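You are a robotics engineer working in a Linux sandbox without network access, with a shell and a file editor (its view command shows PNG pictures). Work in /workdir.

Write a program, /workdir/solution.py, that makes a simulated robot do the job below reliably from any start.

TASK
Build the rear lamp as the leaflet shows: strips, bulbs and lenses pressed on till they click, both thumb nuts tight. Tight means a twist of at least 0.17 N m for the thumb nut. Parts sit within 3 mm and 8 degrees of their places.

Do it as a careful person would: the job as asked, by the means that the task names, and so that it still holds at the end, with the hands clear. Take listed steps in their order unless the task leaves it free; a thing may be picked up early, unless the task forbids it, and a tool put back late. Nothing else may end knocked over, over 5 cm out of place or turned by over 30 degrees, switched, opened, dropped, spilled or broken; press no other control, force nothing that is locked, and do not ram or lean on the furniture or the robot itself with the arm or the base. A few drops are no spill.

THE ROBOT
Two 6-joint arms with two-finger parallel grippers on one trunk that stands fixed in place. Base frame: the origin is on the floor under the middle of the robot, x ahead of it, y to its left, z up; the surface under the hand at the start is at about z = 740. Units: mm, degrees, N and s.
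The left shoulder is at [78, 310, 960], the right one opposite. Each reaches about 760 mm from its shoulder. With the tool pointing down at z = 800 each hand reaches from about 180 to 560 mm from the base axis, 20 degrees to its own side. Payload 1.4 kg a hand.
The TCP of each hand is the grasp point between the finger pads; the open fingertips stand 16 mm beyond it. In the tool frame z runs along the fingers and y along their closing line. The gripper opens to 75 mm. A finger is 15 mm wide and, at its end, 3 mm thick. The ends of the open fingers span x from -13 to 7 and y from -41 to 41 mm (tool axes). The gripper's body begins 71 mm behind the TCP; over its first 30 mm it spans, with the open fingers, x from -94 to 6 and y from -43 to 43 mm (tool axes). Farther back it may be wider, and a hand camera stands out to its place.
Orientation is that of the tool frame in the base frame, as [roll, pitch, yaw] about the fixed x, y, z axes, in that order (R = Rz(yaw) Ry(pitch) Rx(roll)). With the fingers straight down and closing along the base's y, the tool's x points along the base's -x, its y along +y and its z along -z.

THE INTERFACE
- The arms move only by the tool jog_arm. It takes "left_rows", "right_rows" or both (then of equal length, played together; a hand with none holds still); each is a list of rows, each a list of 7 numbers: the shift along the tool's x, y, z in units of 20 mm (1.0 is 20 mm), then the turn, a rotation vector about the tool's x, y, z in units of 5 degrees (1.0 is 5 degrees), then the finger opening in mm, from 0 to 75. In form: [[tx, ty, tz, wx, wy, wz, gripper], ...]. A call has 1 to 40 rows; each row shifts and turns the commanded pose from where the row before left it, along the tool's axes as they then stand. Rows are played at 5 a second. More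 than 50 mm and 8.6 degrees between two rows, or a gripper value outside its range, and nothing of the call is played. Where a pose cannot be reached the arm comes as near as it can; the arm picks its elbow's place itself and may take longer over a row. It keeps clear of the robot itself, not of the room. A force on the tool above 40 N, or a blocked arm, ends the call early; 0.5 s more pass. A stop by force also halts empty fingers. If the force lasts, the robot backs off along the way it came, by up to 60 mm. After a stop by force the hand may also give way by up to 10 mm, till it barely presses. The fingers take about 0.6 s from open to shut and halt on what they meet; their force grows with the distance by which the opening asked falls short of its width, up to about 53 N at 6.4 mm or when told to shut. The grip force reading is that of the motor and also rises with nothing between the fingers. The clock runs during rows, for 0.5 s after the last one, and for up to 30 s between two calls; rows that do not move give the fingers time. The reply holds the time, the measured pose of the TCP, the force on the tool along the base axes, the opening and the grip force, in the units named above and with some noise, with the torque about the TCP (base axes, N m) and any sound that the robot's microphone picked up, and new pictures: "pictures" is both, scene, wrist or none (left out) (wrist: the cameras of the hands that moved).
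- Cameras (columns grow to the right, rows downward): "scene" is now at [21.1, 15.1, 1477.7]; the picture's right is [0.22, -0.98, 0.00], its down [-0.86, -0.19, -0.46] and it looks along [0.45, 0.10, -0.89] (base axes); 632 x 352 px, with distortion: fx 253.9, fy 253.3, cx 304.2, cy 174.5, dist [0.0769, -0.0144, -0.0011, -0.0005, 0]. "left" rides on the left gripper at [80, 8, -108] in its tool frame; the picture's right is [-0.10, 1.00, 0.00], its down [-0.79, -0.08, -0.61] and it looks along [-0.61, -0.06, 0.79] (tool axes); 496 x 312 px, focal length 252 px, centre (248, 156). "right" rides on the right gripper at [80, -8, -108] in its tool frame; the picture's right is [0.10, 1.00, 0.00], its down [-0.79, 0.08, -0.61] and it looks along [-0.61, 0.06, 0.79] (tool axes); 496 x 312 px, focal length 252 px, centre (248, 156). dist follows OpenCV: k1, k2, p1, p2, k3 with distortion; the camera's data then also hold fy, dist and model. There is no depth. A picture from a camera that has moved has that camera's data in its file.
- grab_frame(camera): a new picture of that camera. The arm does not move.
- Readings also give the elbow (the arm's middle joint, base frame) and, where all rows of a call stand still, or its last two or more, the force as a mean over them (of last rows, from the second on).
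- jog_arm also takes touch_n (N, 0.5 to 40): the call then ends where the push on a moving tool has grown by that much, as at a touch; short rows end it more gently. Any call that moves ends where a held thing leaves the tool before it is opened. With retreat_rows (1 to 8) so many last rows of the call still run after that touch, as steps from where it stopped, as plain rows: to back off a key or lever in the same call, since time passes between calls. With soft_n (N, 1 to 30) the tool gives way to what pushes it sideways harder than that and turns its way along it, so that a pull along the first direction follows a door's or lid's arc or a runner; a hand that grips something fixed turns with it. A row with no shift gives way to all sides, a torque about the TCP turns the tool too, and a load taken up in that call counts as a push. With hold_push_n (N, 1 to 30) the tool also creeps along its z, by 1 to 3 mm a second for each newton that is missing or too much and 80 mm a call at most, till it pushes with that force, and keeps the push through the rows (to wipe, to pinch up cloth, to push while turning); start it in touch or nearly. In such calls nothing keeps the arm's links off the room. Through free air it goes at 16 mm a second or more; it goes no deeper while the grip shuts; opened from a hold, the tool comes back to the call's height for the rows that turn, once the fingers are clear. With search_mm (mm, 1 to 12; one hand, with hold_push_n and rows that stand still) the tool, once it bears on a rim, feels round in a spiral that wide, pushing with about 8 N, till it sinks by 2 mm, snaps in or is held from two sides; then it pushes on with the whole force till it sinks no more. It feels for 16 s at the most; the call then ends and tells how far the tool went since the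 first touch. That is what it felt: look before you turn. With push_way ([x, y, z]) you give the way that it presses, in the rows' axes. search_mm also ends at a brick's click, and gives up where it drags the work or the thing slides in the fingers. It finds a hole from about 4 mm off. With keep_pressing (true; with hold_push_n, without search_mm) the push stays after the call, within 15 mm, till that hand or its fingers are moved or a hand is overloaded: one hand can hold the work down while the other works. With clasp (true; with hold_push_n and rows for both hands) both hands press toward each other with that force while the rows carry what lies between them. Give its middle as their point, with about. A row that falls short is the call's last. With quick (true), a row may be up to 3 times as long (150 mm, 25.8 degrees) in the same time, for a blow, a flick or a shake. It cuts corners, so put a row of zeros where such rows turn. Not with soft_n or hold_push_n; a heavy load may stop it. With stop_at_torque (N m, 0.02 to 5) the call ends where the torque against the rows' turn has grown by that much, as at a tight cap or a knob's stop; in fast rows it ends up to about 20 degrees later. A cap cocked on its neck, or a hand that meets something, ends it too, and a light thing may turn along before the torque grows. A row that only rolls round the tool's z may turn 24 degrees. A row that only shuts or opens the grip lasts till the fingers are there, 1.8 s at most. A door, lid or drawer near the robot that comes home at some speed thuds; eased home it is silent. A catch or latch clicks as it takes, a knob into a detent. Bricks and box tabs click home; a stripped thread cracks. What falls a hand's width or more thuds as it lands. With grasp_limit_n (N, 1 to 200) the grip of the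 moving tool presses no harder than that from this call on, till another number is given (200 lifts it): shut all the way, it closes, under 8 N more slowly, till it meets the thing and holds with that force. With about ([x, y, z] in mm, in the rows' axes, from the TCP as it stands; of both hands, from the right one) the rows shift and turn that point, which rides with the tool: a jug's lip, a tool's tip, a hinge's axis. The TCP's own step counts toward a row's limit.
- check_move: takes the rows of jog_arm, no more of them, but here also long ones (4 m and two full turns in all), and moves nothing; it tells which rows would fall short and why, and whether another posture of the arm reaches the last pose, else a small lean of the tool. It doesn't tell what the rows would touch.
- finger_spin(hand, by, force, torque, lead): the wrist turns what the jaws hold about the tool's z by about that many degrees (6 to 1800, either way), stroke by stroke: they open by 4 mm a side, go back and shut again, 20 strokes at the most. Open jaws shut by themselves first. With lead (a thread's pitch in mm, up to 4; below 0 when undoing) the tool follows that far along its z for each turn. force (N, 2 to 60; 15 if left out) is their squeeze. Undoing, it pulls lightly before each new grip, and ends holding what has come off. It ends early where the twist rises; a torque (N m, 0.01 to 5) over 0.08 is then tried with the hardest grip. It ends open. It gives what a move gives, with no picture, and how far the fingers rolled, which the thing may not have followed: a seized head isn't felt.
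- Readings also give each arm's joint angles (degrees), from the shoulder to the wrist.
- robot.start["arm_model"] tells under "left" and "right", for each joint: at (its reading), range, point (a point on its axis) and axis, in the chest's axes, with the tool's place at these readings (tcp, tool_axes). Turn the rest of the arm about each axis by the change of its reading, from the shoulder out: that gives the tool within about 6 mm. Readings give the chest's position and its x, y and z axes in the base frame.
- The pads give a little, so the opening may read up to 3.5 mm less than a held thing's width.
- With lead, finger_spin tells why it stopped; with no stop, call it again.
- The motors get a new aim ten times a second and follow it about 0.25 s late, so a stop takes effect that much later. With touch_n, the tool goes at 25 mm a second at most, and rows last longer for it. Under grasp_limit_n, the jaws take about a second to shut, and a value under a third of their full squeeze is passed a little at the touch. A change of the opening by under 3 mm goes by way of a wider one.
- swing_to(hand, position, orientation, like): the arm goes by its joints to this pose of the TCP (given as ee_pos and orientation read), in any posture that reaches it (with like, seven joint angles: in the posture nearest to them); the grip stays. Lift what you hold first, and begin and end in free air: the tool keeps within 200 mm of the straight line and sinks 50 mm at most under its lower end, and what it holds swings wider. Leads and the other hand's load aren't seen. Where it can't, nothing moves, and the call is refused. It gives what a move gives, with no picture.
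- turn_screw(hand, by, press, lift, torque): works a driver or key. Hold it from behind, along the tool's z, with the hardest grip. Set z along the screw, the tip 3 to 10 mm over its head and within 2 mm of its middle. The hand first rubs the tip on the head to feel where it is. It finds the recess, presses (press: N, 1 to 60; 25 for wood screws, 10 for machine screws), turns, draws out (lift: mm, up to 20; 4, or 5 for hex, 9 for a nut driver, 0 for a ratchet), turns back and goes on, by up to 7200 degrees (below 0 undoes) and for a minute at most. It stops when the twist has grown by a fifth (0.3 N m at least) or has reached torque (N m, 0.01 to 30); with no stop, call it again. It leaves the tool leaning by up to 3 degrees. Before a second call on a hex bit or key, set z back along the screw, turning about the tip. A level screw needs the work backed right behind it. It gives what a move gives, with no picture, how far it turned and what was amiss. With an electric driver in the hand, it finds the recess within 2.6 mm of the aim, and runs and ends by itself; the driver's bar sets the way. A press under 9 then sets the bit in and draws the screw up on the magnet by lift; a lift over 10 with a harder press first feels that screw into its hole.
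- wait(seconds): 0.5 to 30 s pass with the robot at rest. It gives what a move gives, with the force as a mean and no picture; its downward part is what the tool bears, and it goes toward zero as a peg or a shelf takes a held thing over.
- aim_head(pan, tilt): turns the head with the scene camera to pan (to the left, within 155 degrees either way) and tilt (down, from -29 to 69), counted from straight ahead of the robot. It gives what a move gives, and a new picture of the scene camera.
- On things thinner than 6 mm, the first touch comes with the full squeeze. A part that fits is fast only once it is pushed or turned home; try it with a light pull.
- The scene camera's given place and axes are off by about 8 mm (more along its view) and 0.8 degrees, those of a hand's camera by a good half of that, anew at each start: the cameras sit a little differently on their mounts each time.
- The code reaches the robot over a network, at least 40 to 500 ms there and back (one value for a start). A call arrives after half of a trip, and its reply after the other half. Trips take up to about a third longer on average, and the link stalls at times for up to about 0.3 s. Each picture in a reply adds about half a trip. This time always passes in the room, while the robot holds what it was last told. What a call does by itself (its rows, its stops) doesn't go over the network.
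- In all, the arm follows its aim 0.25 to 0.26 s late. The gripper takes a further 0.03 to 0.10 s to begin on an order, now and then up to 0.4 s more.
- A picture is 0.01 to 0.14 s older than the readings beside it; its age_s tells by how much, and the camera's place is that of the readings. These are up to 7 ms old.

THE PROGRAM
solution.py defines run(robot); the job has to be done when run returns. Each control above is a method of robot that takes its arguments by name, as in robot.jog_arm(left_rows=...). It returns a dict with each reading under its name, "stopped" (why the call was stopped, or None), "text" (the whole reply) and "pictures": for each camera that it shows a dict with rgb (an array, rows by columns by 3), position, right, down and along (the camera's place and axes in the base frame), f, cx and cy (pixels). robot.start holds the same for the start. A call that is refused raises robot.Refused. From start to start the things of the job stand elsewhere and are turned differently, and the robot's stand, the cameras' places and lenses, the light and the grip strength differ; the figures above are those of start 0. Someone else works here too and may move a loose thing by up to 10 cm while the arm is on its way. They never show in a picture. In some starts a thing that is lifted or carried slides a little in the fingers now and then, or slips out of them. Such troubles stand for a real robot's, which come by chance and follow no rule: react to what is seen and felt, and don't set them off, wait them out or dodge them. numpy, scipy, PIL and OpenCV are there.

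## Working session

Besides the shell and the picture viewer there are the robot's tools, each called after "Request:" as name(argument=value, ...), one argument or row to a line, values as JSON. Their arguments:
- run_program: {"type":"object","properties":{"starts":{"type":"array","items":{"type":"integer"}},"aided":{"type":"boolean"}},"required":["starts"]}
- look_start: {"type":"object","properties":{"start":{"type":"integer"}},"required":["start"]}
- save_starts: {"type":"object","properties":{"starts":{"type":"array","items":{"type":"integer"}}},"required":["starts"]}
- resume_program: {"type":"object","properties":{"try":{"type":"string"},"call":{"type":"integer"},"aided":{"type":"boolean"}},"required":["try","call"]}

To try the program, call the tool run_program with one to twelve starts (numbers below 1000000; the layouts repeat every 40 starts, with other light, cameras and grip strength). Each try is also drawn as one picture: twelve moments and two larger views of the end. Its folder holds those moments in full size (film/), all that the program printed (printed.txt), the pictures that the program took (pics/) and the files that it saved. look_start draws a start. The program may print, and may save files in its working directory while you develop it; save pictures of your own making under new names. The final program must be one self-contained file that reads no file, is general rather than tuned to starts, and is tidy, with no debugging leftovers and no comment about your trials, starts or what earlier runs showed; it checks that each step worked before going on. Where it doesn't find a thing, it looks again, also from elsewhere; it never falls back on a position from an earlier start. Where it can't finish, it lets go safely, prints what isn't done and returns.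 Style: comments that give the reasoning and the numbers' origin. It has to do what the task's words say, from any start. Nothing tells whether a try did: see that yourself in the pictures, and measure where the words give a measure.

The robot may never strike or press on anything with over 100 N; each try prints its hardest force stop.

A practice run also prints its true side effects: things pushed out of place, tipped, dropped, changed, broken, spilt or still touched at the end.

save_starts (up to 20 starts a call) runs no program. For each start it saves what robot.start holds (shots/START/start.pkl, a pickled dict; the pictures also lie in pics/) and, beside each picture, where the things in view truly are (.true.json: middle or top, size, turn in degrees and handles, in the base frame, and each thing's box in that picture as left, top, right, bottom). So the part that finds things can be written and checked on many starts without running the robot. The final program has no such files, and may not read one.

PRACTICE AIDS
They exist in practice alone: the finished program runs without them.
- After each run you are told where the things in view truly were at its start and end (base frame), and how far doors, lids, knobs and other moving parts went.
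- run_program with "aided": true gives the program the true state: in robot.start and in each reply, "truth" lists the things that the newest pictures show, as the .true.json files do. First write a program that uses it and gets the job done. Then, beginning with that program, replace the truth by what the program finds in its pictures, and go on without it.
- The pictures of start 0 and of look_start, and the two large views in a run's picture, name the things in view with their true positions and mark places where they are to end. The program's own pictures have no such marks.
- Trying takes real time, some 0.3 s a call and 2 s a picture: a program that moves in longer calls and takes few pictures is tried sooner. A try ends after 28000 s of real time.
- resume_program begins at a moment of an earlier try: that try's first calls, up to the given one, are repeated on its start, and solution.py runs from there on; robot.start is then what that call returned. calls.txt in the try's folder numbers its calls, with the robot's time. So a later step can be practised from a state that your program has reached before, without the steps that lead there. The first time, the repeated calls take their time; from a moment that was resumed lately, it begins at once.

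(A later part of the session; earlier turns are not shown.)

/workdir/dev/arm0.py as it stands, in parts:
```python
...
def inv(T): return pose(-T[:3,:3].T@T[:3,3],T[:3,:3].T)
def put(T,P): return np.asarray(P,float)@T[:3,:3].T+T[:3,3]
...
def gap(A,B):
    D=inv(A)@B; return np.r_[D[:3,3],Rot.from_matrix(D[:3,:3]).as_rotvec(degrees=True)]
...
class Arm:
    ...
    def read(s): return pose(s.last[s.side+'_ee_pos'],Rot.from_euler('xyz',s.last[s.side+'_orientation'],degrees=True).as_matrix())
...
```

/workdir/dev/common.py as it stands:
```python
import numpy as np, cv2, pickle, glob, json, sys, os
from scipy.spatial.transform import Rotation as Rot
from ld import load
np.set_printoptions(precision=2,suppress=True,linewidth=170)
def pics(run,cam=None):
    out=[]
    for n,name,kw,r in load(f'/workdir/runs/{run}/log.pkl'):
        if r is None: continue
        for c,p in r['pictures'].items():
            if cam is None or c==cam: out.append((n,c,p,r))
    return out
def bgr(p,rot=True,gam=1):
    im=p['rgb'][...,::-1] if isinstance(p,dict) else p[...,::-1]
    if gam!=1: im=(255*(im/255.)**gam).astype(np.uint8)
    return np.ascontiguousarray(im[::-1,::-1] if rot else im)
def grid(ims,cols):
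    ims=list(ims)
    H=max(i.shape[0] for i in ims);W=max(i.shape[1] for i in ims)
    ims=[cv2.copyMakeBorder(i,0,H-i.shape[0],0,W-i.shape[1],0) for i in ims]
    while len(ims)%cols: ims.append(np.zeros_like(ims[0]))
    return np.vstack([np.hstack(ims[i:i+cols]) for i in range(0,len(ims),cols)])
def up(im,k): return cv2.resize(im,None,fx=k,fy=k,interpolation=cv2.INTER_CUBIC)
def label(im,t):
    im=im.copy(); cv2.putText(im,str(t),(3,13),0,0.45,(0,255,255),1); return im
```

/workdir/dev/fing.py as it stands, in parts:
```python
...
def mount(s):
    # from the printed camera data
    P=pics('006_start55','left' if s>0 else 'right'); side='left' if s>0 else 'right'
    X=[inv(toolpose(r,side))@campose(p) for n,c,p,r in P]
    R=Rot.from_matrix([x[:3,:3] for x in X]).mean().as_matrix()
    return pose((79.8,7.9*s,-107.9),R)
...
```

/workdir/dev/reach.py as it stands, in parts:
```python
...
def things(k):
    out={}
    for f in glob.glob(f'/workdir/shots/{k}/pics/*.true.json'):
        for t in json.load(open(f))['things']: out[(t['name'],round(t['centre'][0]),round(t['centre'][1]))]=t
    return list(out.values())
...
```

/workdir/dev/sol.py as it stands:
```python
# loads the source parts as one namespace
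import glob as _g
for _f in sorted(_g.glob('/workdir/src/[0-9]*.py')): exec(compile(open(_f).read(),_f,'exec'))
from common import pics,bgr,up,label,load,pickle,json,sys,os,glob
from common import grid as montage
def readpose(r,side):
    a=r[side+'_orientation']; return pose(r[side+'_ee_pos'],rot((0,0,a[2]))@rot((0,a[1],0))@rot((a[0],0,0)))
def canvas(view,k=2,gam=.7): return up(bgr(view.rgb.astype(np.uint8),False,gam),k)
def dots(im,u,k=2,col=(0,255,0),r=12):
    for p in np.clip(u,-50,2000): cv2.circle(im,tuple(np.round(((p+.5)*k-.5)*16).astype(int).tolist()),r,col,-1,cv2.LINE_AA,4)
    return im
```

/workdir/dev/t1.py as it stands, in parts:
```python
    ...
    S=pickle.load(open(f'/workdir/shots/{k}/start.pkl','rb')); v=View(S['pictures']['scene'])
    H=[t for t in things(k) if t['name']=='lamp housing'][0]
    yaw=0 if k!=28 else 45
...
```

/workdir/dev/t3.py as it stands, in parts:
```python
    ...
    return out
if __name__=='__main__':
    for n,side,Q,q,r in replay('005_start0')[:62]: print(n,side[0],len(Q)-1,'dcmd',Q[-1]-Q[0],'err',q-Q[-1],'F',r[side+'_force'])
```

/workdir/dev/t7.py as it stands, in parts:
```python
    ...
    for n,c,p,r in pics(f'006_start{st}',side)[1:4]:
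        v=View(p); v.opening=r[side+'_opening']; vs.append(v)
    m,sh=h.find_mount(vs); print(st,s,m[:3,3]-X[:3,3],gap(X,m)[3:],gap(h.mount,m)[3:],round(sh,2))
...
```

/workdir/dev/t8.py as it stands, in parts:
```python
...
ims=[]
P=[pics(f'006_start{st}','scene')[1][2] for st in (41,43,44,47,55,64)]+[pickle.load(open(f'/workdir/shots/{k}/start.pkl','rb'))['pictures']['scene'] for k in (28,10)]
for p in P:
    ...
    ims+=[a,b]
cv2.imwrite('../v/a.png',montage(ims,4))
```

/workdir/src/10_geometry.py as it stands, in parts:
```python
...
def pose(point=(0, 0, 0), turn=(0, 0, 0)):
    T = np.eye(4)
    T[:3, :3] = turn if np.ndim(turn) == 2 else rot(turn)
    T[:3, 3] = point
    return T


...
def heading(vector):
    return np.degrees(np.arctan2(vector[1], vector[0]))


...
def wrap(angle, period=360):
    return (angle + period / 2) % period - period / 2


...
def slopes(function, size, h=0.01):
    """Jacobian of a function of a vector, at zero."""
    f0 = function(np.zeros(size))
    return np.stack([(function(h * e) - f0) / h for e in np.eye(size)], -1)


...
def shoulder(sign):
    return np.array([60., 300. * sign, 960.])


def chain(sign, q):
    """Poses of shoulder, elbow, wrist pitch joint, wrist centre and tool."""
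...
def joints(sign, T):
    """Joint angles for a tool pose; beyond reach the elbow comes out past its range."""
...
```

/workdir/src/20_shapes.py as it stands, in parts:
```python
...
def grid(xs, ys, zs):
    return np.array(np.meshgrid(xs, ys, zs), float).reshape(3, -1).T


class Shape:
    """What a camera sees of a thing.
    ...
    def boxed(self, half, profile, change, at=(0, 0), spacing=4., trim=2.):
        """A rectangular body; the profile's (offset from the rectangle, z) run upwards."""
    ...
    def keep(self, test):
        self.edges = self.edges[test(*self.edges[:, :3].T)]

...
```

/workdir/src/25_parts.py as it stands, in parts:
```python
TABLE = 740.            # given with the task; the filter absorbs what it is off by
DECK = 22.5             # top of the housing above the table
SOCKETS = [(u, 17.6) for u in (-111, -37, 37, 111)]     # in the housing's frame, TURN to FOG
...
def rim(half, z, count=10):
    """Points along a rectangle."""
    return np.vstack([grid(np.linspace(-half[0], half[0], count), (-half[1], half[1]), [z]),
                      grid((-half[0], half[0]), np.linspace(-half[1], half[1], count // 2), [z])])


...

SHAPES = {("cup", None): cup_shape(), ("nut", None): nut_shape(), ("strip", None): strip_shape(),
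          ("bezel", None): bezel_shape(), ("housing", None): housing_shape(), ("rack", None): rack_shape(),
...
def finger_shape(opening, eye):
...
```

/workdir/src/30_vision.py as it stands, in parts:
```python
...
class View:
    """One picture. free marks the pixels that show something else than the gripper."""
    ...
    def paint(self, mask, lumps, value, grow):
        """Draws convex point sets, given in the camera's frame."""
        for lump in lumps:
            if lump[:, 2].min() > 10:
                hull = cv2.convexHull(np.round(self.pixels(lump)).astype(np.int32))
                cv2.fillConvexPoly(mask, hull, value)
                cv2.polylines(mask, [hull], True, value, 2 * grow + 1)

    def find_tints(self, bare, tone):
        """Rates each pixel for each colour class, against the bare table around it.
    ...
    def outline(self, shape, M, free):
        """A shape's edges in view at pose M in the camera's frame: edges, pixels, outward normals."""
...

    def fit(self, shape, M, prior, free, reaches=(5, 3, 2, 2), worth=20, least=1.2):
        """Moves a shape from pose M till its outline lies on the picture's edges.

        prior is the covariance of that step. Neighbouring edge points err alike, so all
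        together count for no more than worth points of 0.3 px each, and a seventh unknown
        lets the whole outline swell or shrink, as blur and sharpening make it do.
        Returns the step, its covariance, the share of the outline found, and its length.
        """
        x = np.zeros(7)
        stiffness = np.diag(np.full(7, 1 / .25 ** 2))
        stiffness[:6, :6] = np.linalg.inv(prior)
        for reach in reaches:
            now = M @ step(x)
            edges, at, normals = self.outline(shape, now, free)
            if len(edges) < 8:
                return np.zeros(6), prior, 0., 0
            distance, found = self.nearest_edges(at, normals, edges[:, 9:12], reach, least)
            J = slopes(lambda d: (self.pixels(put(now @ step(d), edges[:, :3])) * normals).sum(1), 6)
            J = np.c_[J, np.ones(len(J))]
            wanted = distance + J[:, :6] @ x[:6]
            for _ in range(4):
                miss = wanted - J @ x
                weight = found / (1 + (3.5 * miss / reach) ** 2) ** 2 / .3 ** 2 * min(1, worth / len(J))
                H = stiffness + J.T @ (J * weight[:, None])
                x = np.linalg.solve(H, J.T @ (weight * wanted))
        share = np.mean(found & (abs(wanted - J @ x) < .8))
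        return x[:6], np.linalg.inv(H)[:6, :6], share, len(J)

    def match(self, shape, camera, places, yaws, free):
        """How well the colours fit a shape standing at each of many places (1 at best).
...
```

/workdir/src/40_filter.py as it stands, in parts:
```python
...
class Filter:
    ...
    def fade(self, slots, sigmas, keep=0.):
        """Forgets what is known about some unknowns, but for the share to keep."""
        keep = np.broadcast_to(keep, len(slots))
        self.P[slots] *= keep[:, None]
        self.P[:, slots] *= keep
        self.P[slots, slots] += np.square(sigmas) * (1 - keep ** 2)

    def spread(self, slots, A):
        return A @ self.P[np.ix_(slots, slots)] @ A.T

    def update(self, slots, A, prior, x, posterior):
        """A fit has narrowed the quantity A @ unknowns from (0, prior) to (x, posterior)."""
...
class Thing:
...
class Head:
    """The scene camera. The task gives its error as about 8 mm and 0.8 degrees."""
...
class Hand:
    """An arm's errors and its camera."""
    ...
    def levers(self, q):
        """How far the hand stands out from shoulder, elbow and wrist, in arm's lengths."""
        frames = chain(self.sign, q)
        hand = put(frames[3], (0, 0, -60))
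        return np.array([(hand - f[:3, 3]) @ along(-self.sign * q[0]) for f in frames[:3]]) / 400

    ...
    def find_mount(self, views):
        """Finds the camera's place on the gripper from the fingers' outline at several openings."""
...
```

View /workdir/v/a.png

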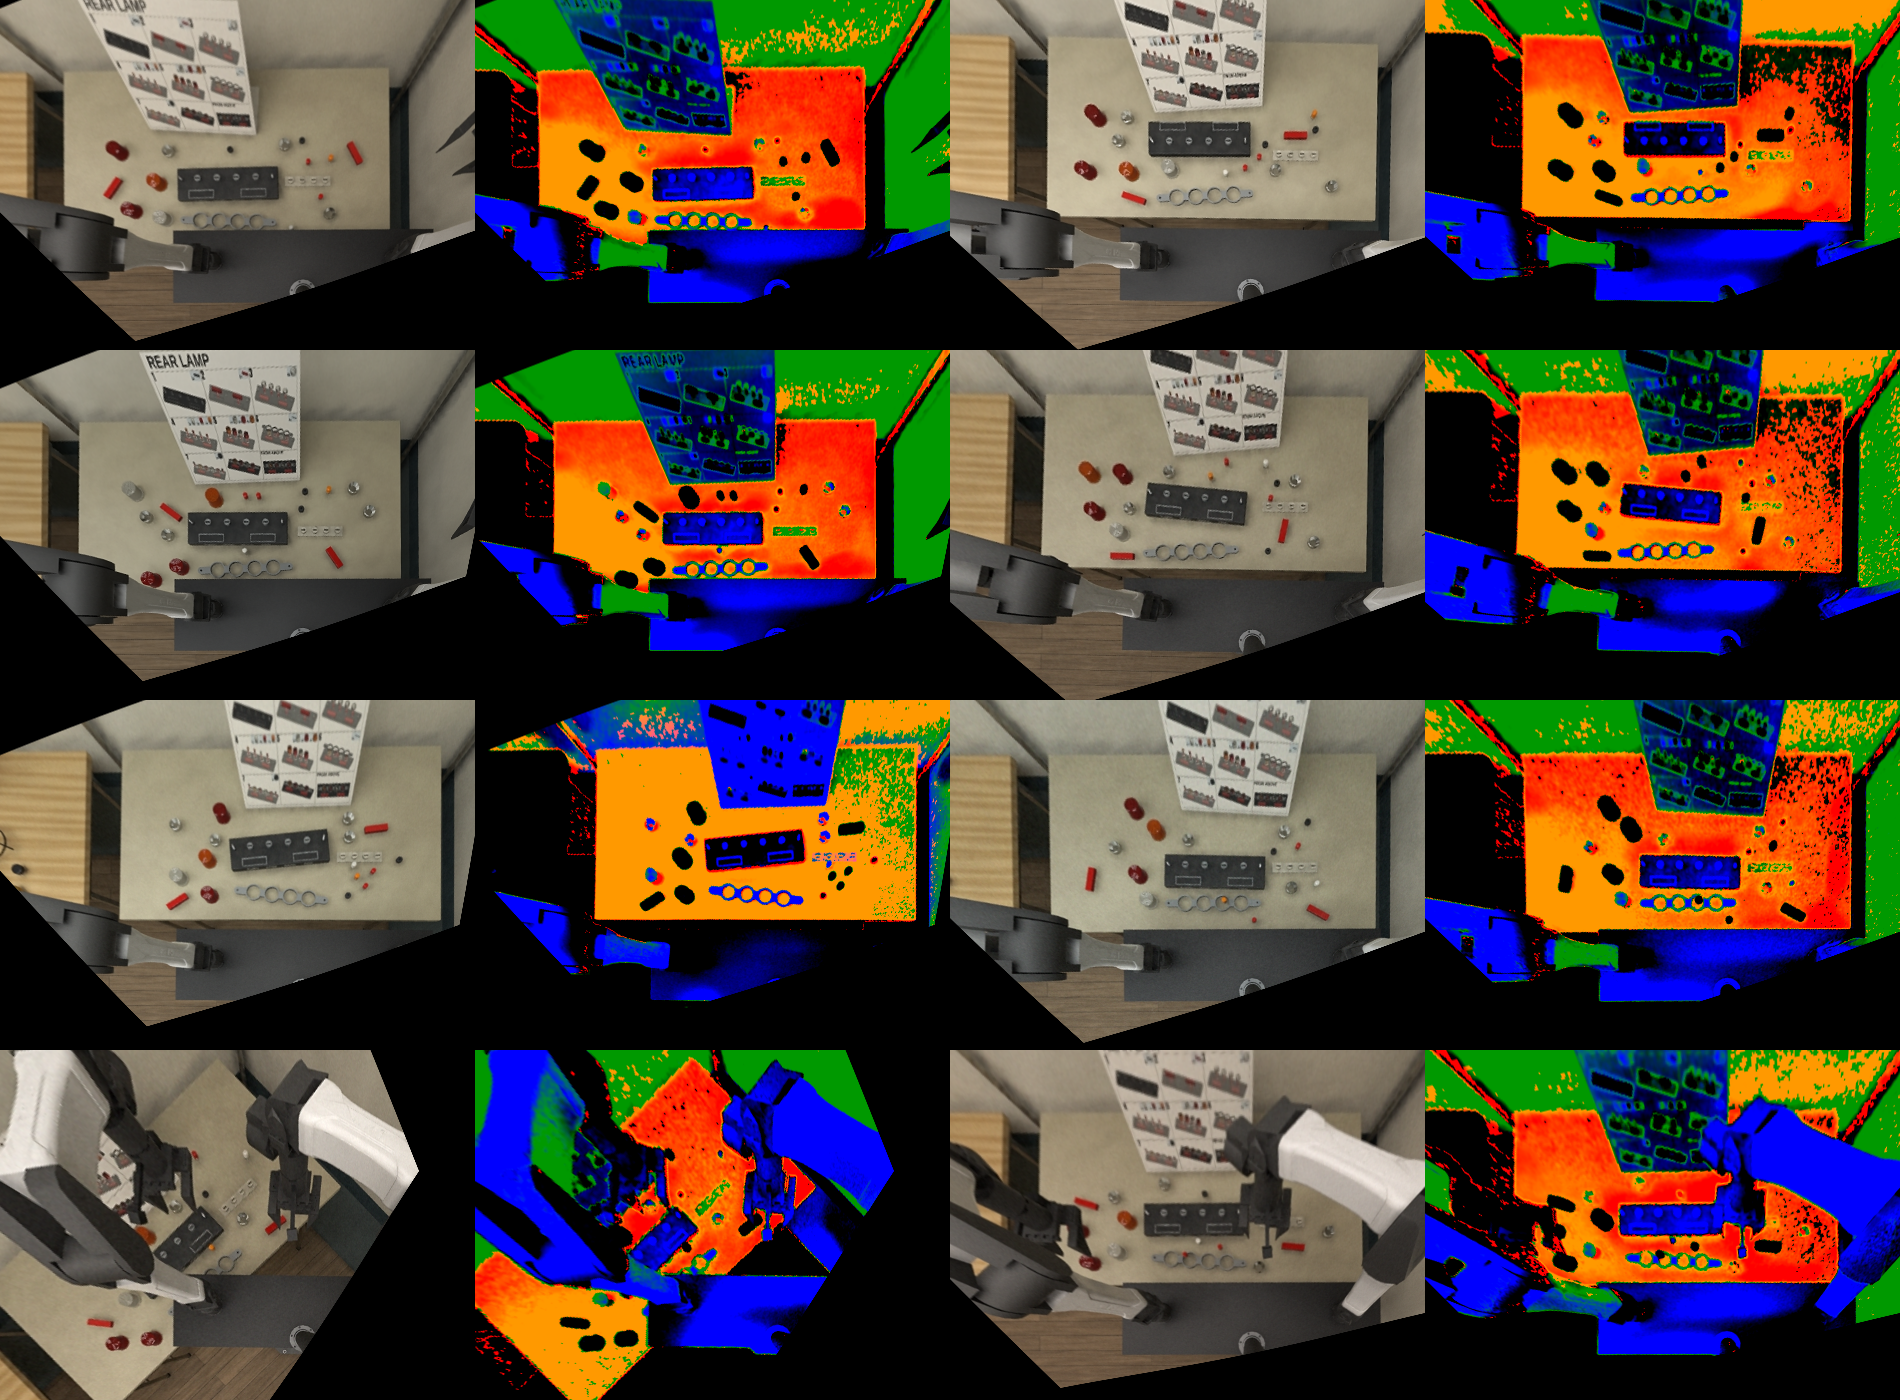

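```bash
cd /workdir/src; python3 - <<'E'
s=open('30_vision.py').read()
s=s.replace("def fit(self, shape, M, prior, free, reaches=(5, 3, 2, 2), worth=20, least=1.2):","def fit(self, shape, M, prior, free, reaches=(5, 3, 2, 2), worth=20, least=1.2, start=np.zeros(6)):")
s=s.replace("        x = np.zeros(7)\n","        x = np.r_[start, 0.]\n")
open('30_vision.py','w').write(s)
s=open('25_parts.py').read()
s=s.replace('''SHAPES = {''','''def table_shape():
    shape = Shape()
    shape.boxed(TABLE_HALF, [(-9, -25), (0, -25), (0, 0), (-9, 0)], ANY, spacing=25)
    shape.keep(lambda x, y, z: z > -1)
    shape.probes = [(rim(TABLE_HALF - 22, 0, 24), {"table": 1}), (rim(TABLE_HALF + 22, 0, 24), {"table": -1})]
    return shape


def leaflet_shape():
    shape = Shape()
    shape.boxed(LEAFLET_HALF, [(-9, -1), (0, -1), (0, 0), (-9, 0)], LIGHTER, spacing=10)
    shape.edges = shape.edges[shape.edges[:, 2] == 0]
    shape.edges[:, 12] = 1
    shape.edges[:, :3] = put(LEAFLET_FACE, shape.edges[:, :3])
    for columns in (slice(3, 6), slice(6, 9)):
        shape.edges[:, columns] = shape.edges[:, columns] @ LEAFLET_FACE[:3, :3].T
    shape.lumps = [put(LEAFLET_FACE, rim(LEAFLET_HALF + 8, 0))]
    inside, outside = (put(LEAFLET_FACE, rim(LEAFLET_HALF + d, 0, 16)) for d in (-12, 14))
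    shape.probes = [(inside, {"white": 1}), (outside[outside[:, 2] < 150], {"white": -1})]
    return shape


SHAPES = {("table", None): table_shape(), ("leaflet", None): leaflet_shape(),
          ''')
s=s.replace('''DECK = 22.5 ''','''TABLE_HALF = np.array([650., 350.])
# The leaflet leans back from its foot line, its x axis; it is read from the side of -y.
LEAFLET_HALF = np.array([215., 180.])
LEAFLET_FACE = pose(turn=(72, 0, 0)) @ pose((0, LEAFLET_HALF[1], 0))
DECK = 22.5 ''')
open('25_parts.py','w').write(s)
E
cat > 50_world.py <<'E'

class World:
    """The things on the table, and how pictures correct them."""
    STANDING = np.array([15, 15, .3, .15, .15, 6])     # a thing just found: it stands on the table

    def __init__(self):
        self.filter = Filter()
        self.things = []
        self.table = self.leaflet = self.housing = None

    def add(self, kind, colour, T):
        thing = Thing(kind, colour, T)
        self.filter.add(thing, self.STANDING)
        self.things.append(thing)
        return thing

    def develop(self, view, eye):
        """Works out a new picture's colour classes."""
        view.eye = eye
        if self.table:
            patches = [put(self.table.T, grid((x, x + 100), (y, y + 100), [0]) * .97)
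                       for x in range(-650, 650, 100) for y in range(-350, 350, 100)]
        else:       # most of what lies in front of the left arm is table
            patches = [grid((220, 550), (-100, 600), [TABLE])]
        bare = np.zeros_like(view.free)
        view.paint(bare, [put(inv(eye.camera(view)), patch) for patch in patches], 1, 0)
        eye.tone = view.find_tints(bare * self.unhidden(view, None, [self.leaflet]) > 0, eye.tone)

    def unhidden(self, view, thing, others=None):
        """The pixels that neither the gripper nor another thing takes up."""
        free = view.free.copy()
        camera = inv(view.eye.camera(view))
        for other in self.things if others is None else others:
            if other and other is not thing:
                view.paint(free, [put(camera @ other.T, lump) for lump in other.shape.lumps], 0, 1)
        free[:2] = free[-2:] = free[:, :2] = free[:, -2:] = 0
        return free

    def search(self, view, shape, centre, radius, spacing, yaws, free):
        """The place near centre, and the yaw, at which the colours fit a shape best: score, pose."""
        steps = np.arange(-(radius // spacing), radius // spacing + 1) * spacing
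        places = grid(steps, steps, [0])
        places = places[norm(places, axis=1) <= radius] + centre
        best = -1, None
        for yaw in [None] if yaws is None else yaws:
            turns = None if yaw is None else np.full(len(places), yaw)
            score = view.match(shape, view.eye.camera(view), places, turns, free)
            if score.max() > best[0]:
                best = score.max(), pose(places[score > score.max() - .02].mean(0), (0, 0, yaw or 0))
        return best

    def link(self, view, thing):
        """A thing's pose in the camera's frame, the unknowns it depends on, and how it does."""
        eye, count = view.eye, len(view.eye.slots)
        M = inv(eye.camera(view)) @ thing.T
        A = np.c_[slopes(lambda d: gap(M, inv(eye.camera(view, d)) @ thing.T), count), np.eye(6)]
        return M, np.r_[eye.slots, thing.slots], A

    def observe(self, view, thing, free, start=None, least=.55, **how):
        """Fits a thing's outline and, if enough of it is found, corrects the filter by it."""
        M, slots, A = self.link(view, thing)
        prior = self.filter.spread(slots, A) + np.diag(np.square([.1, .1, .1, .05, .05, .05]))
        start = np.zeros(6) if start is None else gap(thing.T, start)
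        x, posterior, share, count = view.fit(thing.shape, M, prior, free, start=start, **how)
        view.last = x, share, count, np.sqrt(x @ np.linalg.solve(prior, x))
        if share < least:
            return False
        self.filter.update(slots, A, prior, x, posterior)
        return True

E
cd ../dev; cat > replay.py <<'E'
from sol import *
def handview(w,h,p,r):
    v=View(p); v.joints=joints(h.sign,readpose(r,h.name)); v.levers=h.levers(v.joints); v.opening=r[h.name+'_opening']
    v.paint(v.free,[put(inv(h.mount),l) for l in finger_shape(v.opening,h.mount[:3,3]).lumps],0,2)
    w.filter.fade(h.slots[15:],h.PLAY); h.error[15:]=0
    w.develop(v,h); return v
def start_world(p):
    w=World(); head=Head(); w.filter.add(head,head.SIGMAS); v=View(p); w.develop(v,head)
    free=w.unhidden(v,None)
    s,T=w.search(v,SHAPES['housing',None],(400,250,TABLE),400,14,range(0,180,10),free)
    y=heading(T[:3,0]); s,T=w.search(v,SHAPES['housing',None],T[:3,3],20,3,np.r_[y-8:y+9:2,y+172:y+189:2],free)
    w.housing=w.add('housing',None,T); w.observe(v,w.housing,free,least=.3); info=[round(s,2),v.last[1:3]]
    y=heading(T[:3,0]); s,T=w.search(v,SHAPES['table',None],T[:3,3],220,15,np.arange(y-12,y+13,3),free)
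    w.table=w.add('table',None,T); w.observe(v,w.table,free,least=.3,reaches=(8,5,3,2)); info+=[round(s,2),v.last[1:3]]
    w.develop(v,head)
    y=wrap(heading(w.table.T[:3,0])+90,180)-90
    s,T=w.search(v,SHAPES['leaflet',None],w.table.T[:3,3],300,10,np.arange(y-12,y+13,3),free)
    w.leaflet=w.add('leaflet',None,T); w.observe(v,w.leaflet,free,least=.1,reaches=(8,5,3,2)); info+=[round(s,2),v.last[1:3]]
    return w,head,v,info
def overlay(w,v,k=2,things=None):
    im=canvas(v,k)
    for t in things or w.things: dots(im,v.outline(t.shape,inv(v.eye.camera(v))@t.T,v.free)[1],k)
    return im
if __name__=='__main__':
    import time; ims=[]
    for st in (41,43,44,47,55,64):
        t0=time.time(); n,c,p,r=pics(f'006_start{st}','scene')[1]; w,head,v,info=start_world(p)
        H=[t for t in r['truth'] if t['name']=='lamp housing'][0]
        print(st,round(time.time()-t0,1),info,H['centre'],H['yaw'],[(t.T[:2,3].round(),round(heading(t.T[:3,0]),1)) for t in w.things])
        ims.append(overlay(w,v,1.4))
    cv2.imwrite('../v/a.png',montage(ims,2))
E
OMP_NUM_THREADS=1 python3 replay.py
```

```text
41 0.7 [np.float64(0.83), (np.float64(0.7524752475247525), 404), np.float64(0.37), (np.float64(0.6126126126126126), 111), np.float64(0.88), (np.float64(0.44360902255639095), 133)] [365.0, 285.0, 764.0] -89.0 [(array([362., 286.]), np.float64(-88.9)), (array([521., 301.]), np.float64(-89.8)), (array([574., 382.]), np.float64(-93.6))]
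43 0.7 [np.float64(0.94), (np.float64(0.7425742574257426), 404), np.float64(0.68), (np.float64(0.8018018018018018), 111), np.float64(0.93), (np.float64(0.42483660130718953), 153)] [529.0, 199.0, 764.0] 91.0 [(array([530., 193.]), np.float64(90.2)), (array([577., 143.]), np.float64(89.3)), (array([658., 167.]), np.float64(-86.1))]
44 0.8 [np.float64(0.87), (np.float64(0.7920792079207921), 404), np.float64(0.43), (np.float64(0.5225225225225225), 111), np.float64(0.95), (np.float64(0.5639097744360902), 133)] [385.0, 250.0, 764.0] -90.0 [(array([389., 245.]), np.float64(-90.0)), (array([547., 244.]), np.float64(-90.2)), (array([582., 215.]), np.float64(-88.1))]
47 0.8 [np.float64(0.87), (np.float64(0.8539603960396039), 404), np.float64(0.65), (np.float64(0.8648648648648649), 111), np.float64(0.91), (np.float64(0.36419753086419754), 162)] [480.0, 225.0, 764.0] -95.0 [(array([483., 214.]), np.float64(-95.8)), (array([578., 185.]), np.float64(-91.2)), (array([703., 102.]), np.float64(-85.5))]
55 0.8 [np.float64(0.9), (np.float64(0.7722772277227723), 404), np.float64(0.7), (np.float64(0.8288288288288288), 111), np.float64(0.98), (np.float64(0.46788990825688076), 109)] [501.0, 94.0, 764.0] -84.0 [(array([499.,  88.]), np.float64(-84.9)), (array([574.,  93.]), np.float64(-90.8)), (array([683.,  17.]), np.float64(-89.4))]
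64 0.7 [np.float64(0.84), (np.float64(0.8168316831683168), 404), np.float64(0.68), (np.float64(0.7837837837837838), 111), np.float64(0.94), (np.float64(0.42567567567567566), 148)] [407.0, 140.0, 764.0] -92.0 [(array([403., 138.]), np.float64(-91.3)), (array([522., 149.]), np.float64(-89.9)), (array([642.,  66.]), np.float64(-93.6))]
```

View /workdir/v/a.png

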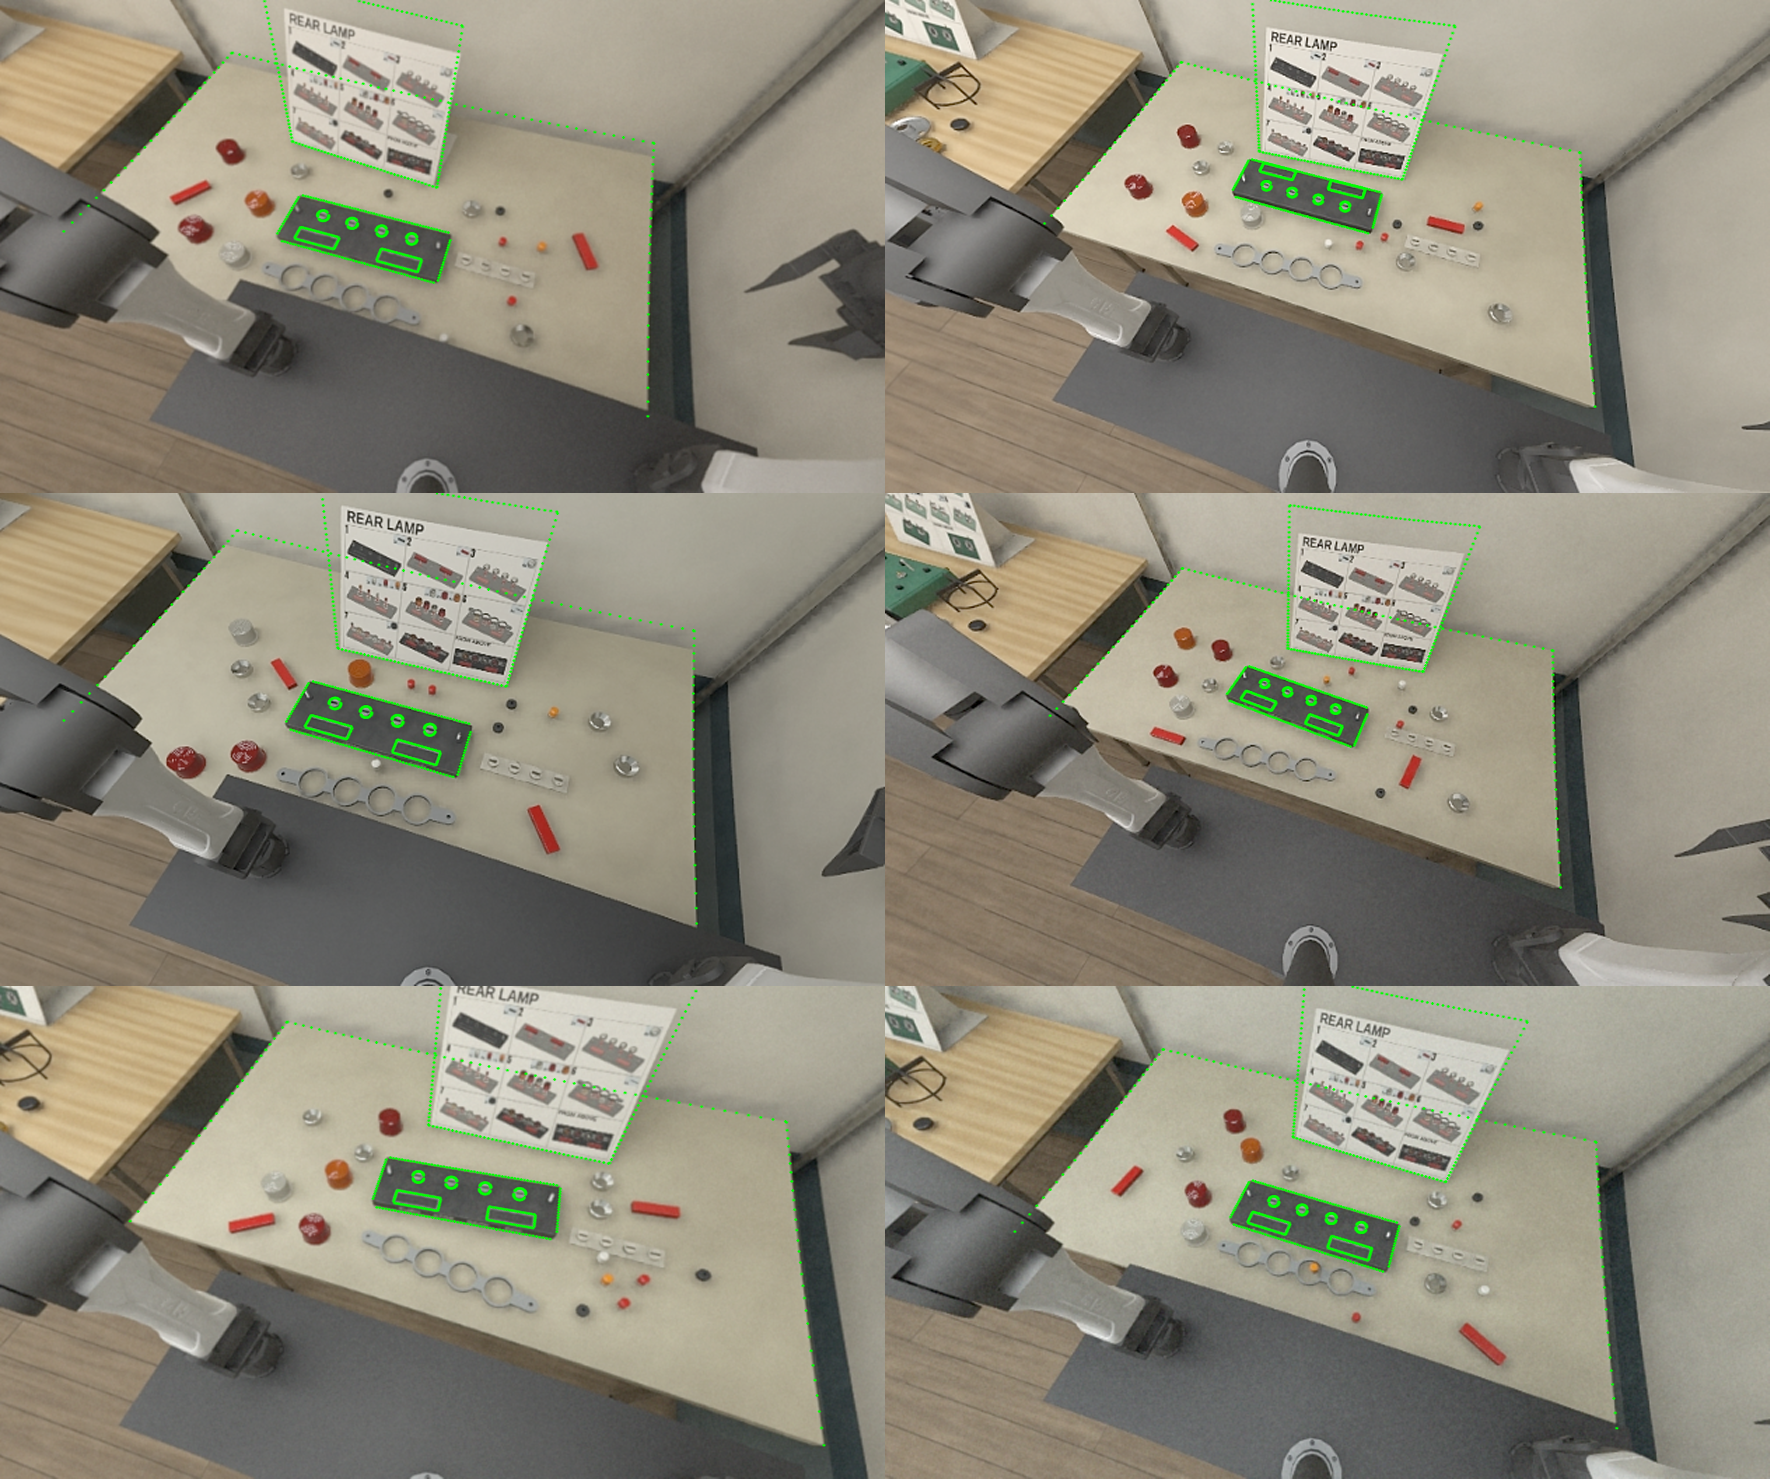

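```bash
cd /workdir/src; cat >> 25_parts.py <<'E'

# The plate that the arms stand on hangs over the table's front edge.
PLATE = grid((-150, 148), (-405, 405), (880, 894))


def arm_lumps(sign, q):
    """Convex bodies around an arm's links, for what it hides."""
    frames = chain(sign, q)
    knots = [shoulder(sign) - 50 * UP] + [f[:3, 3] for f in frames[:4]] + [put(frames[4], (-44, 0, -80))]
    ball = np.vstack([np.eye(3), -np.eye(3), grid((-1, 1), (-1, 1), (-1, 1)) / 1.73]) * 62
    return [np.vstack([a + ball, b + ball]) for a, b in zip(knots, knots[1:])] + [
        put(frames[4], grid((-94, 10), (-65, 65), (-100, 16))),
        put(frames[4], grid((-20, 108), (-25, 25), (-140, -95)))]

E
cd ../dev; python3 - <<'E'
s=open('replay.py').read()
s=s.replace("def start_world(p):","def start_world(p,r):").replace("v=View(p); w.develop(v,head)","""v=View(p)
    L=[PLATE]+[l for side,sg in (('left',1),('right',-1)) for l in arm_lumps(sg,joints(sg,readpose(r,side)))]
    v.paint(v.free,[put(inv(v.given),l) for l in L],0,2); w.develop(v,head)""").replace("start_world(p)","start_world(p,r)")
s=s.replace("from sol import *","from sol import *\nnp.set_printoptions(legacy='1.25')")
open('replay.py','w').write(s)
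E
cat > t9.py <<'E'
import sol
from replay import *
from scipy.optimize import minimize
W=[start_world(*pics(f'006_start{st}','scene')[1][2:]) for st in (41,43,44,47,55,64)]
res=[]
for hw in (205,210,215,220):
  for le in (65,68,70,72,75,78):
    for hh in (150,154,158,162,166):
        sol.LEAFLET_HALF=np.array([hw,hh*1.]); sol.LEAFLET_FACE=pose(turn=(le,0,0))@pose((0,hh,0)); sh=sol.leaflet_shape(); S=0
        for w,head,v,info in W:
            M=inv(head.camera(v))@w.leaflet.T
            x,post,share,n=v.fit(sh,M,np.diag(np.square([15,15,2,.2,.2,4])),w.unhidden(v,None,[]),reaches=(6,4,2)); S+=share/6
        res.append((round(S,2),hw,hh,le))
print(sorted(res)[::-1][:14])
for w,h,v,info in W: print(info,[(t.T[:2,3].round(),round(heading(t.T[:3,0]),1)) for t in w.things])
E
OMP_NUM_THREADS=1 python3 t9.py
```

```text
[(0.88, 210, 154, 65), (0.86, 205, 150, 65), (0.83, 210, 150, 65), (0.81, 205, 150, 68), (0.8, 210, 154, 68), (0.79, 205, 154, 68), (0.79, 205, 154, 65), (0.76, 215, 158, 68), (0.76, 215, 154, 65), (0.75, 220, 154, 65), (0.75, 210, 158, 68), (0.75, 210, 154, 70), (0.75, 205, 154, 70), (0.74, 220, 150, 65)]
[0.83, (0.7524752475247525, 404), 0.53, (0.8484848484848485, 99), 0.91, (0.44360902255639095, 133)] [(array([361., 287.]), -88.7), (array([472., 301.]), -89.7), (array([573., 385.]), -93.4)]
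[0.94, (0.7425742574257426, 404), 0.67, (0.8055555555555556, 108), 0.94, (0.42483660130718953, 153)] [(array([530., 193.]), 90.3), (array([577., 143.]), 89.3), (array([657., 168.]), -86.1)]
[0.87, (0.7920792079207921, 404), 0.58, (0.797979797979798, 99), 0.95, (0.5681818181818182, 132)] [(array([385., 249.]), -89.8), (array([475., 249.]), -90.0), (array([578., 220.]), -88.0)]
[0.87, (0.8539603960396039, 404), 0.65, (0.8878504672897196, 107), 0.91, (0.36419753086419754, 162)] [(array([483., 214.]), -95.8), (array([578., 185.]), -91.2), (array([703., 102.]), -85.5)]
[0.9, (0.7722772277227723, 404), 0.68, (0.8333333333333334, 108), 0.98, (0.44954128440366975, 109)] [(array([500.,  88.]), -84.9), (array([575.,  93.]), -90.8), (array([684.,  15.]), -89.4)]
[0.84, (0.8168316831683168, 404), 0.63, (0.7980769230769231, 104), 0.94, (0.4189189189189189, 148)] [(array([403., 139.]), -91.3), (array([522., 151.]), -89.9), (array([643.,  68.]), -93.6)]
```

```bash
cd /workdir/dev; sed -i 's/for hw in (205,210,215,220)/for hw in (204,207,210,213)/; s/for le in (65,68,70,72,75,78)/for le in (58,60,62,64,65,66)/; s/for hh in (150,154,158,162,166)/for hh in (146,148.5,151,154,157)/' t9.py; OMP_NUM_THREADS=1 python3 t9.py | head -1
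```

```text
[(1.0, 213, 151, 60), (1.0, 210, 151, 62), (1.0, 210, 151, 60), (1.0, 210, 148.5, 60), (1.0, 207, 148.5, 62), (0.99, 213, 154, 60), (0.99, 213, 151, 58), (0.98, 213, 154, 62), (0.98, 210, 148.5, 58), (0.97, 207, 148.5, 60), (0.95, 207, 148.5, 64), (0.92, 213, 151, 62), (0.92, 210, 151, 64), (0.9, 213, 154, 64)]
```

```bash
cd /workdir/dev; sed -i 's/LEAFLET_HALF = np.array(\[215., 180.\])/LEAFLET_HALF = np.array([210., 148.5])/; s/pose(turn=(72, 0, 0))/pose(turn=(60, 0, 0))/' ../src/25_parts.py
cat > t10.py <<'E'
from replay import *
out={}
for st in (41,43,44,47,55,64):
    w,head,v,info=start_world(*pics(f'006_start{st}','scene')[1][2:]); hands={}
    for side in ('left','right'):
        h=hands[side]=Hand(side); w.filter.add(h,h.SIGMAS); P=pics(f'006_start{st}',side); vs=[]
        for n,c,p,r in P[1:4]:
            v=View(p); v.opening=r[side+'_opening']; vs.append(v)
        h.mount,sh=h.find_mount(vs)
        k=8 if side=='left' else 7
        for n,c,p,r in P[4:]:
            v=handview(w,h,p,r); free=w.unhidden(v,None,[]); H=w.housing
            M,slots,A=w.link(v,H); S=w.filter.spread(slots,A)
            e,at,_=v.outline(H.shape,M,free)
            if len(e)<60: continue
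            sd=np.sqrt(np.diag(S)); y=heading(H.T[:3,0]); start=None; re=(4,3,2,2); s=0
            if sd[:2].max()>2.5 or sd[5]>.8:
                s,start=w.search(v,H.shape,H.T[:3,3],min(60,4*sd[:2].max()+6),3,y+np.arange(-4,5)*max(1,sd[5]*.7),free); re=(10,7,5,3,2,2)
            ok=w.observe(v,H,free,start,reaches=re,worth=60)
            x,share,cnt,md=v.last
            print(st,side[0],n,'s%.2f'%s,'ok' if ok else 'NO',cnt,round(share,2),'d',round(md,1),x.round(1),sd.round(1))
        print('   ',h.error.round(2))
    print(H.T[:3,3],heading(H.T[:3,0])); out[st]=(w,hands)
pickle.dump(out,open('cal6.pkl','wb'))
E
OMP_NUM_THREADS=1 python3 t10.py > ../v/o.txt; grep -c ok ../v/o.txt; grep -c NO ../v/o.txt; head -52 ../v/o.txt; grep -v '^[0-9]' ../v/o.txt
```

```text
133
24
41 l 8 s0.84 ok 254 0.92 d 1.6 [-5.4 -3.  -4.1 -1.2  1.5 -1.7] [21.6 25.7 11.5  3.1  2.8  3.9]
41 l 9 s0.81 ok 396 0.86 d 1.9 [ 3.8  0.5 -0.5 -0.1 -0.8  0.1] [3.5 4.  1.2 0.4 0.4 0.4]
41 l 10 s0.84 ok 196 0.91 d 2.9 [ 5.9 -1.  -2.4 -0.3 -0.8  0.3] [2.8 3.2 1.5 0.3 0.3 0.4]
41 l 11 s0.00 ok 383 0.92 d 1.5 [ 0.8 -1.8 -0.1 -0.2 -0.  -0.2] [1.7 1.9 0.7 0.3 0.3 0.4]
41 l 12 s0.00 ok 260 0.77 d 1.8 [-0.6 -1.3  0.7 -0.2  0.1  0. ] [1.6 1.9 0.7 0.4 0.4 0.3]
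41 l 13 s0.00 ok 224 0.82 d 1.7 [ 1.3 -1.3  0.2 -0.3 -0.2 -0.3] [1.6 1.8 0.6 0.3 0.3 0.3]
41 l 14 s0.00 ok 367 0.77 d 1.8 [-1.3 -0.4  0.8 -0.   0.2  0.1] [1.5 1.8 1.2 0.3 0.3 0.3]
41 l 15 s0.00 ok 329 0.76 d 2.2 [-0.2 -3.   0.5 -0.4 -0.   0.1] [1.4 1.6 0.7 0.3 0.3 0.3]
41 l 31 s0.00 ok 87 0.78 d 2.9 [-4.5  0.  -3.2 -0.2  0.8  0.1] [1.7 2.2 1.4 0.3 0.3 0.3]
    [-0.48 -0.26  0.6  -0.13 -1.26  1.1  -0.18  0.13  0.09  0.66 -0.16  0.48  0.05  0.09  0.01  0.    0.    0.    0.    0.    0.  ]
41 r 44 s0.72 ok 355 0.76 d 2.1 [ -8.3 -28.3   0.4  -2.5   0.8   3. ] [20.7 38.  27.6  3.2  2.7  3.9]
41 r 46 s0.58 ok 295 0.79 d 3.3 [-2.7  1.7 13.9  0.   0.8  0.2] [3.6 2.9 5.  0.4 0.5 0.4]
41 r 47 s0.00 ok 190 0.74 d 1.9 [-3.  -0.7  2.7 -0.1  0.6 -0. ] [2.2 2.1 2.  0.4 0.4 0.4]
41 r 48 s0.00 ok 307 0.75 d 1.9 [ 1.2  2.6  0.9  0.1 -0.2 -0.4] [1.9 2.1 1.8 0.4 0.4 0.3]
41 r 49 s0.00 ok 329 0.71 d 2.3 [-2.7 -0.   2.5 -0.2  0.5 -0.2] [2.1 1.8 1.8 0.3 0.3 0.3]
41 r 50 s0.00 ok 70 0.8 d 2.0 [ 0.1 -3.9 -0.8 -0.4 -0.   0.4] [1.5 2.  1.5 0.3 0.3 0.3]
41 r 52 s0.00 ok 60 0.83 d 0.9 [ 0.3  1.4  0.6  0.1  0.1 -0.1] [1.7 2.7 2.8 0.3 0.3 0.3]
41 r 55 s0.00 ok 232 0.62 d 1.6 [ 0.8  2.  -1.3 -0.2 -0.  -0.3] [1.5 2.5 2.3 0.3 0.3 0.3]
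41 r 56 s0.74 ok 154 0.73 d 1.6 [ 0.3 -1.  -1.1  0.2 -0.2  0.1] [1.6 2.6 2.5 0.3 0.3 0.3]
41 r 59 s0.00 ok 293 0.65 d 2.0 [ 1.2  1.2 -2.6 -0.2 -0.3 -0.4] [1.5 2.2 2.  0.3 0.3 0.3]
41 r 61 s0.00 ok 127 0.68 d 3.3 [-2.7 -2.7  2.4 -0.7  0.2 -0.1] [1.6 2.3 2.  0.3 0.3 0.3]
41 r 64 s0.51 ok 283 0.63 d 2.9 [ 1.9  1.6 -4.4 -0.4 -0.4 -0.5] [1.4 2.6 2.3 0.3 0.3 0.3]
    [ 1.13 -0.05 -0.48 -1.67  1.96  2.74  0.72  0.29  0.12  0.84 -0.02 -0.34 -0.07 -0.21  0.02  0.    0.    0.    0.    0.    0.  ]
[362.71 291.42 740.01] -87.62466869145963
43 l 8 s0.89 ok 166 0.69 d 1.6 [-30.2  11.2   3.2   1.5   4.1  -0.8] [27.1 28.7 19.1  3.1  2.8  3.9]
43 l 9 s0.94 ok 284 0.72 d 5.0 [15.9 -5.7  0.9  0.7 -1.5 -0.1] [4.1 4.1 2.2 0.4 0.4 0.5]
43 l 10 s0.91 ok 253 0.71 d 2.9 [ 8.1 -2.5  2.   0.1 -0.7  0. ] [3.5 3.5 2.3 0.4 0.4 0.4]
43 l 11 s0.00 ok 343 0.64 d 2.0 [-2.4  0.7  1.8  0.1 -0.  -0.2] [2.1 2.2 2.5 0.4 0.3 0.4]
43 l 12 s0.00 NO 278 0.53 d 1.7 [ 1.1 -0.6  1.5  0.  -0.1 -0.2] [1.8 1.9 1.1 0.4 0.4 0.3]
43 l 13 s0.00 ok 240 0.79 d 2.2 [-3.2 -1.1  0.5 -0.4  0.6 -0.1] [1.8 1.9 1.2 0.4 0.4 0.3]
43 l 14 s0.00 NO 375 0.54 d 1.9 [ 0.8 -1.4  0.4  0.2 -0.   0.1] [1.7 1.9 1.3 0.3 0.3 0.3]
43 l 15 s0.00 NO 300 0.17 d 1.1 [-1.1  0.2 -0.2  0.1  0.1 -0.3] [1.5 1.7 1.1 0.3 0.3 0.3]
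43 l 17 s0.00 ok 104 0.61 d 2.0 [-1.2 -2.9  1.6 -0.2 -0.  -0.5] [1.8 2.  1.5 0.3 0.3 0.3]
43 l 18 s0.00 ok 168 0.74 d 1.2 [-0.8 -0.8  0.1  0.  -0.1 -0. ] [1.8 1.7 1.5 0.3 0.3 0.3]
43 l 19 s0.00 ok 71 0.79 d 4.0 [-0.  -0.8 -2.4  0.3  0.1  0.2] [1.7 1.8 1.5 0.3 0.3 0.3]
43 l 21 s0.00 ok 183 0.69 d 2.1 [ 2.1  0.5  0.1  0.1 -0.1  0.3] [1.6 1.6 1.2 0.3 0.3 0.3]
43 l 22 s0.00 NO 297 0.53 d 0.9 [-0.3  0.   0.5 -0.  -0.  -0.1] [1.7 1.4 1.4 0.3 0.3 0.3]
43 l 23 s0.00 ok 180 0.64 d 1.6 [ 0.8  0.2 -1.   0.2 -0.   0.1] [1.6 1.6 1.4 0.3 0.3 0.3]
43 l 25 s0.00 ok 269 0.58 d 1.8 [ 2.6  0.   0.8 -0.1 -0.3  0.3] [1.8 1.5 1.5 0.3 0.3 0.3]
43 l 27 s0.00 ok 300 0.56 d 1.3 [-1.1 -0.1  0.4  0.1  0.1 -0.1] [1.5 1.7 1.2 0.3 0.3 0.3]
43 l 29 s0.00 ok 133 0.58 d 2.4 [-2.  -0.7  1.3 -0.3  0.3 -0.4] [1.5 2.1 1.5 0.3 0.3 0.3]
43 l 36 s0.00 ok 127 0.69 d 0.8 [-0.4 -0.   0.6 -0.1 -0.  -0.2] [1.9 2.1 1.9 0.3 0.3 0.3]
    [ 1.55 -0.74 -0.04 -4.77  1.52  2.43  0.4   0.08  0.05 -0.   -1.1  -0.53  0.18  0.19  0.1   0.    0.    0.    0.    0.    0.  ]
43 r 46 s0.88 ok 156 0.76 d 1.8 [ 16.6  33.8 -13.    1.3   1.8   4.3] [33.3 26.7 29.9  2.8  3.2  3.9]
43 r 47 s0.82 ok 215 0.72 d 1.4 [ 2.4 -1.1  0.5 -0.2  0.1  0.4] [4.8 3.5 5.  0.5 0.5 0.5]
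43 r 48 s0.00 ok 160 0.61 d 3.3 [ 3.1 -2.   0.1 -0.3 -0.8  0.4] [2.2 2.2 2.1 0.4 0.4 0.4]
43 r 49 s0.00 ok 290 0.62 d 2.5 [-2.4 -2.7  2.5 -0.6 -0.  -0.4] [2.1 2.2 2.  0.4 0.4 0.4]
43 r 50 s0.00 ok 315 0.65 d 1.7 [ 2.2 -1.3  1.6 -0.1 -0.2 -0.1] [2.1 1.8 1.9 0.3 0.3 0.3]
43 r 52 s0.00 ok 177 0.7 d 0.9 [-0.6  0.6 -0.4  0.2  0.  -0.1] [1.6 2.  1.7 0.3 0.3 0.3]
43 r 53 s0.00 ok 320 0.57 d 1.1 [-1.2  0.1 -1.1 -0.1  0.3  0. ] [1.5 2.  1.9 0.3 0.3 0.3]
43 r 54 s0.00 ok 226 0.61 d 1.8 [ 1.1  1.6 -1.2  0.3  0.   0.1] [1.5 2.  1.9 0.3 0.3 0.3]
43 r 56 s0.00 NO 141 0.26 d 2.1 [-1.7 -3.8  0.7 -0.4  0.2 -0.3] [1.5 2.3 1.9 0.3 0.3 0.3]
    [-0.48 -0.26  0.6  -0.13 -1.26  1.1  -0.18  0.13  0.09  0.66 -0.16  0.48  0.05  0.09  0.01  0.    0.    0.    0.    0.    0.  ]
    [ 1.13 -0.05 -0.48 -1.67  1.96  2.74  0.72  0.29  0.12  0.84 -0.02 -0.34 -0.07 -0.21  0.02  0.    0.    0.    0.    0.    0.  ]
[362.71 291.42 740.01] -87.62466869145963
    [ 1.55 -0.74 -0.04 -4.77  1.52  2.43  0.4   0.08  0.05 -0.   -1.1  -0.53  0.18  0.19  0.1   0.    0.    0.    0.    0.    0.  ]
    [-1.65 -0.5   0.44 -1.99  0.2   2.85  0.12  0.16  0.12 -0.2   0.6  -0.13 -0.1   0.07 -0.04  0.    0.    0.    0.    0.    0.  ]
[549.06 188.41 739.9 ] 89.93751726273885
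    [-0.05 -0.3   0.38 -2.52 -0.02  2.05 -0.22 -0.15  0.08  0.68  0.15  0.13  0.12 -0.16 -0.03  0.    0.    0.    0.    0.    0.  ]
    [ 1.09 -0.78 -0.03 -3.75  1.63  1.37  0.53  0.26  0.13  1.5  -0.14 -0.03 -0.12 -0.39  0.02  0.    0.    0.    0.    0.    0.  ]
[395.32 253.98 740.09] -89.21146880411635
    [-0.8   0.38  1.36  5.94 -1.12  0.37 -0.45  0.35  0.42  1.01 -1.07  3.17  0.04  0.05  0.11  0.01 -0.   -0.01  0.1  -0.26  0.46]
    [-2.49 -0.99  1.48  3.65 -0.97  1.36 -0.08  0.1   0.    0.15 -0.12 -0.01 -0.06 -0.04  0.02  0.    0.    0.    0.    0.    0.  ]
[449.88 226.31 740.28] -94.8825861422883
    [-0.04  0.32 -0.12  0.93 -1.35  0.39  0.1  -0.09  0.22  1.11 -0.29 -0.05  0.2  -0.17  0.04  0.    0.    0.    0.    0.    0.  ]
    [ 0.    0.05 -0.25  0.86  0.47 -4.04  0.28  0.32  0.09  0.67 -0.1   1.38 -0.11  0.02 -0.02  0.    0.    0.    0.    0.    0.  ]
[496.5   90.47 740.16] -84.58219176359957
    [ 0.04  0.35 -0.37 -1.34 -0.45  1.06 -0.05 -0.08  0.04  0.53 -0.17 -0.01  0.03 -0.15  0.01  0.    0.    0.    0.    0.    0.  ]
    [-0.77  0.03 -0.69  0.88  0.99  2.41  0.49  0.17  0.08  0.62 -0.02  0.16 -0.08 -0.01  0.02  0.    0.    0.    0.    0.    0.  ]
[413.03 136.29 740.06] -91.95604033358434
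```

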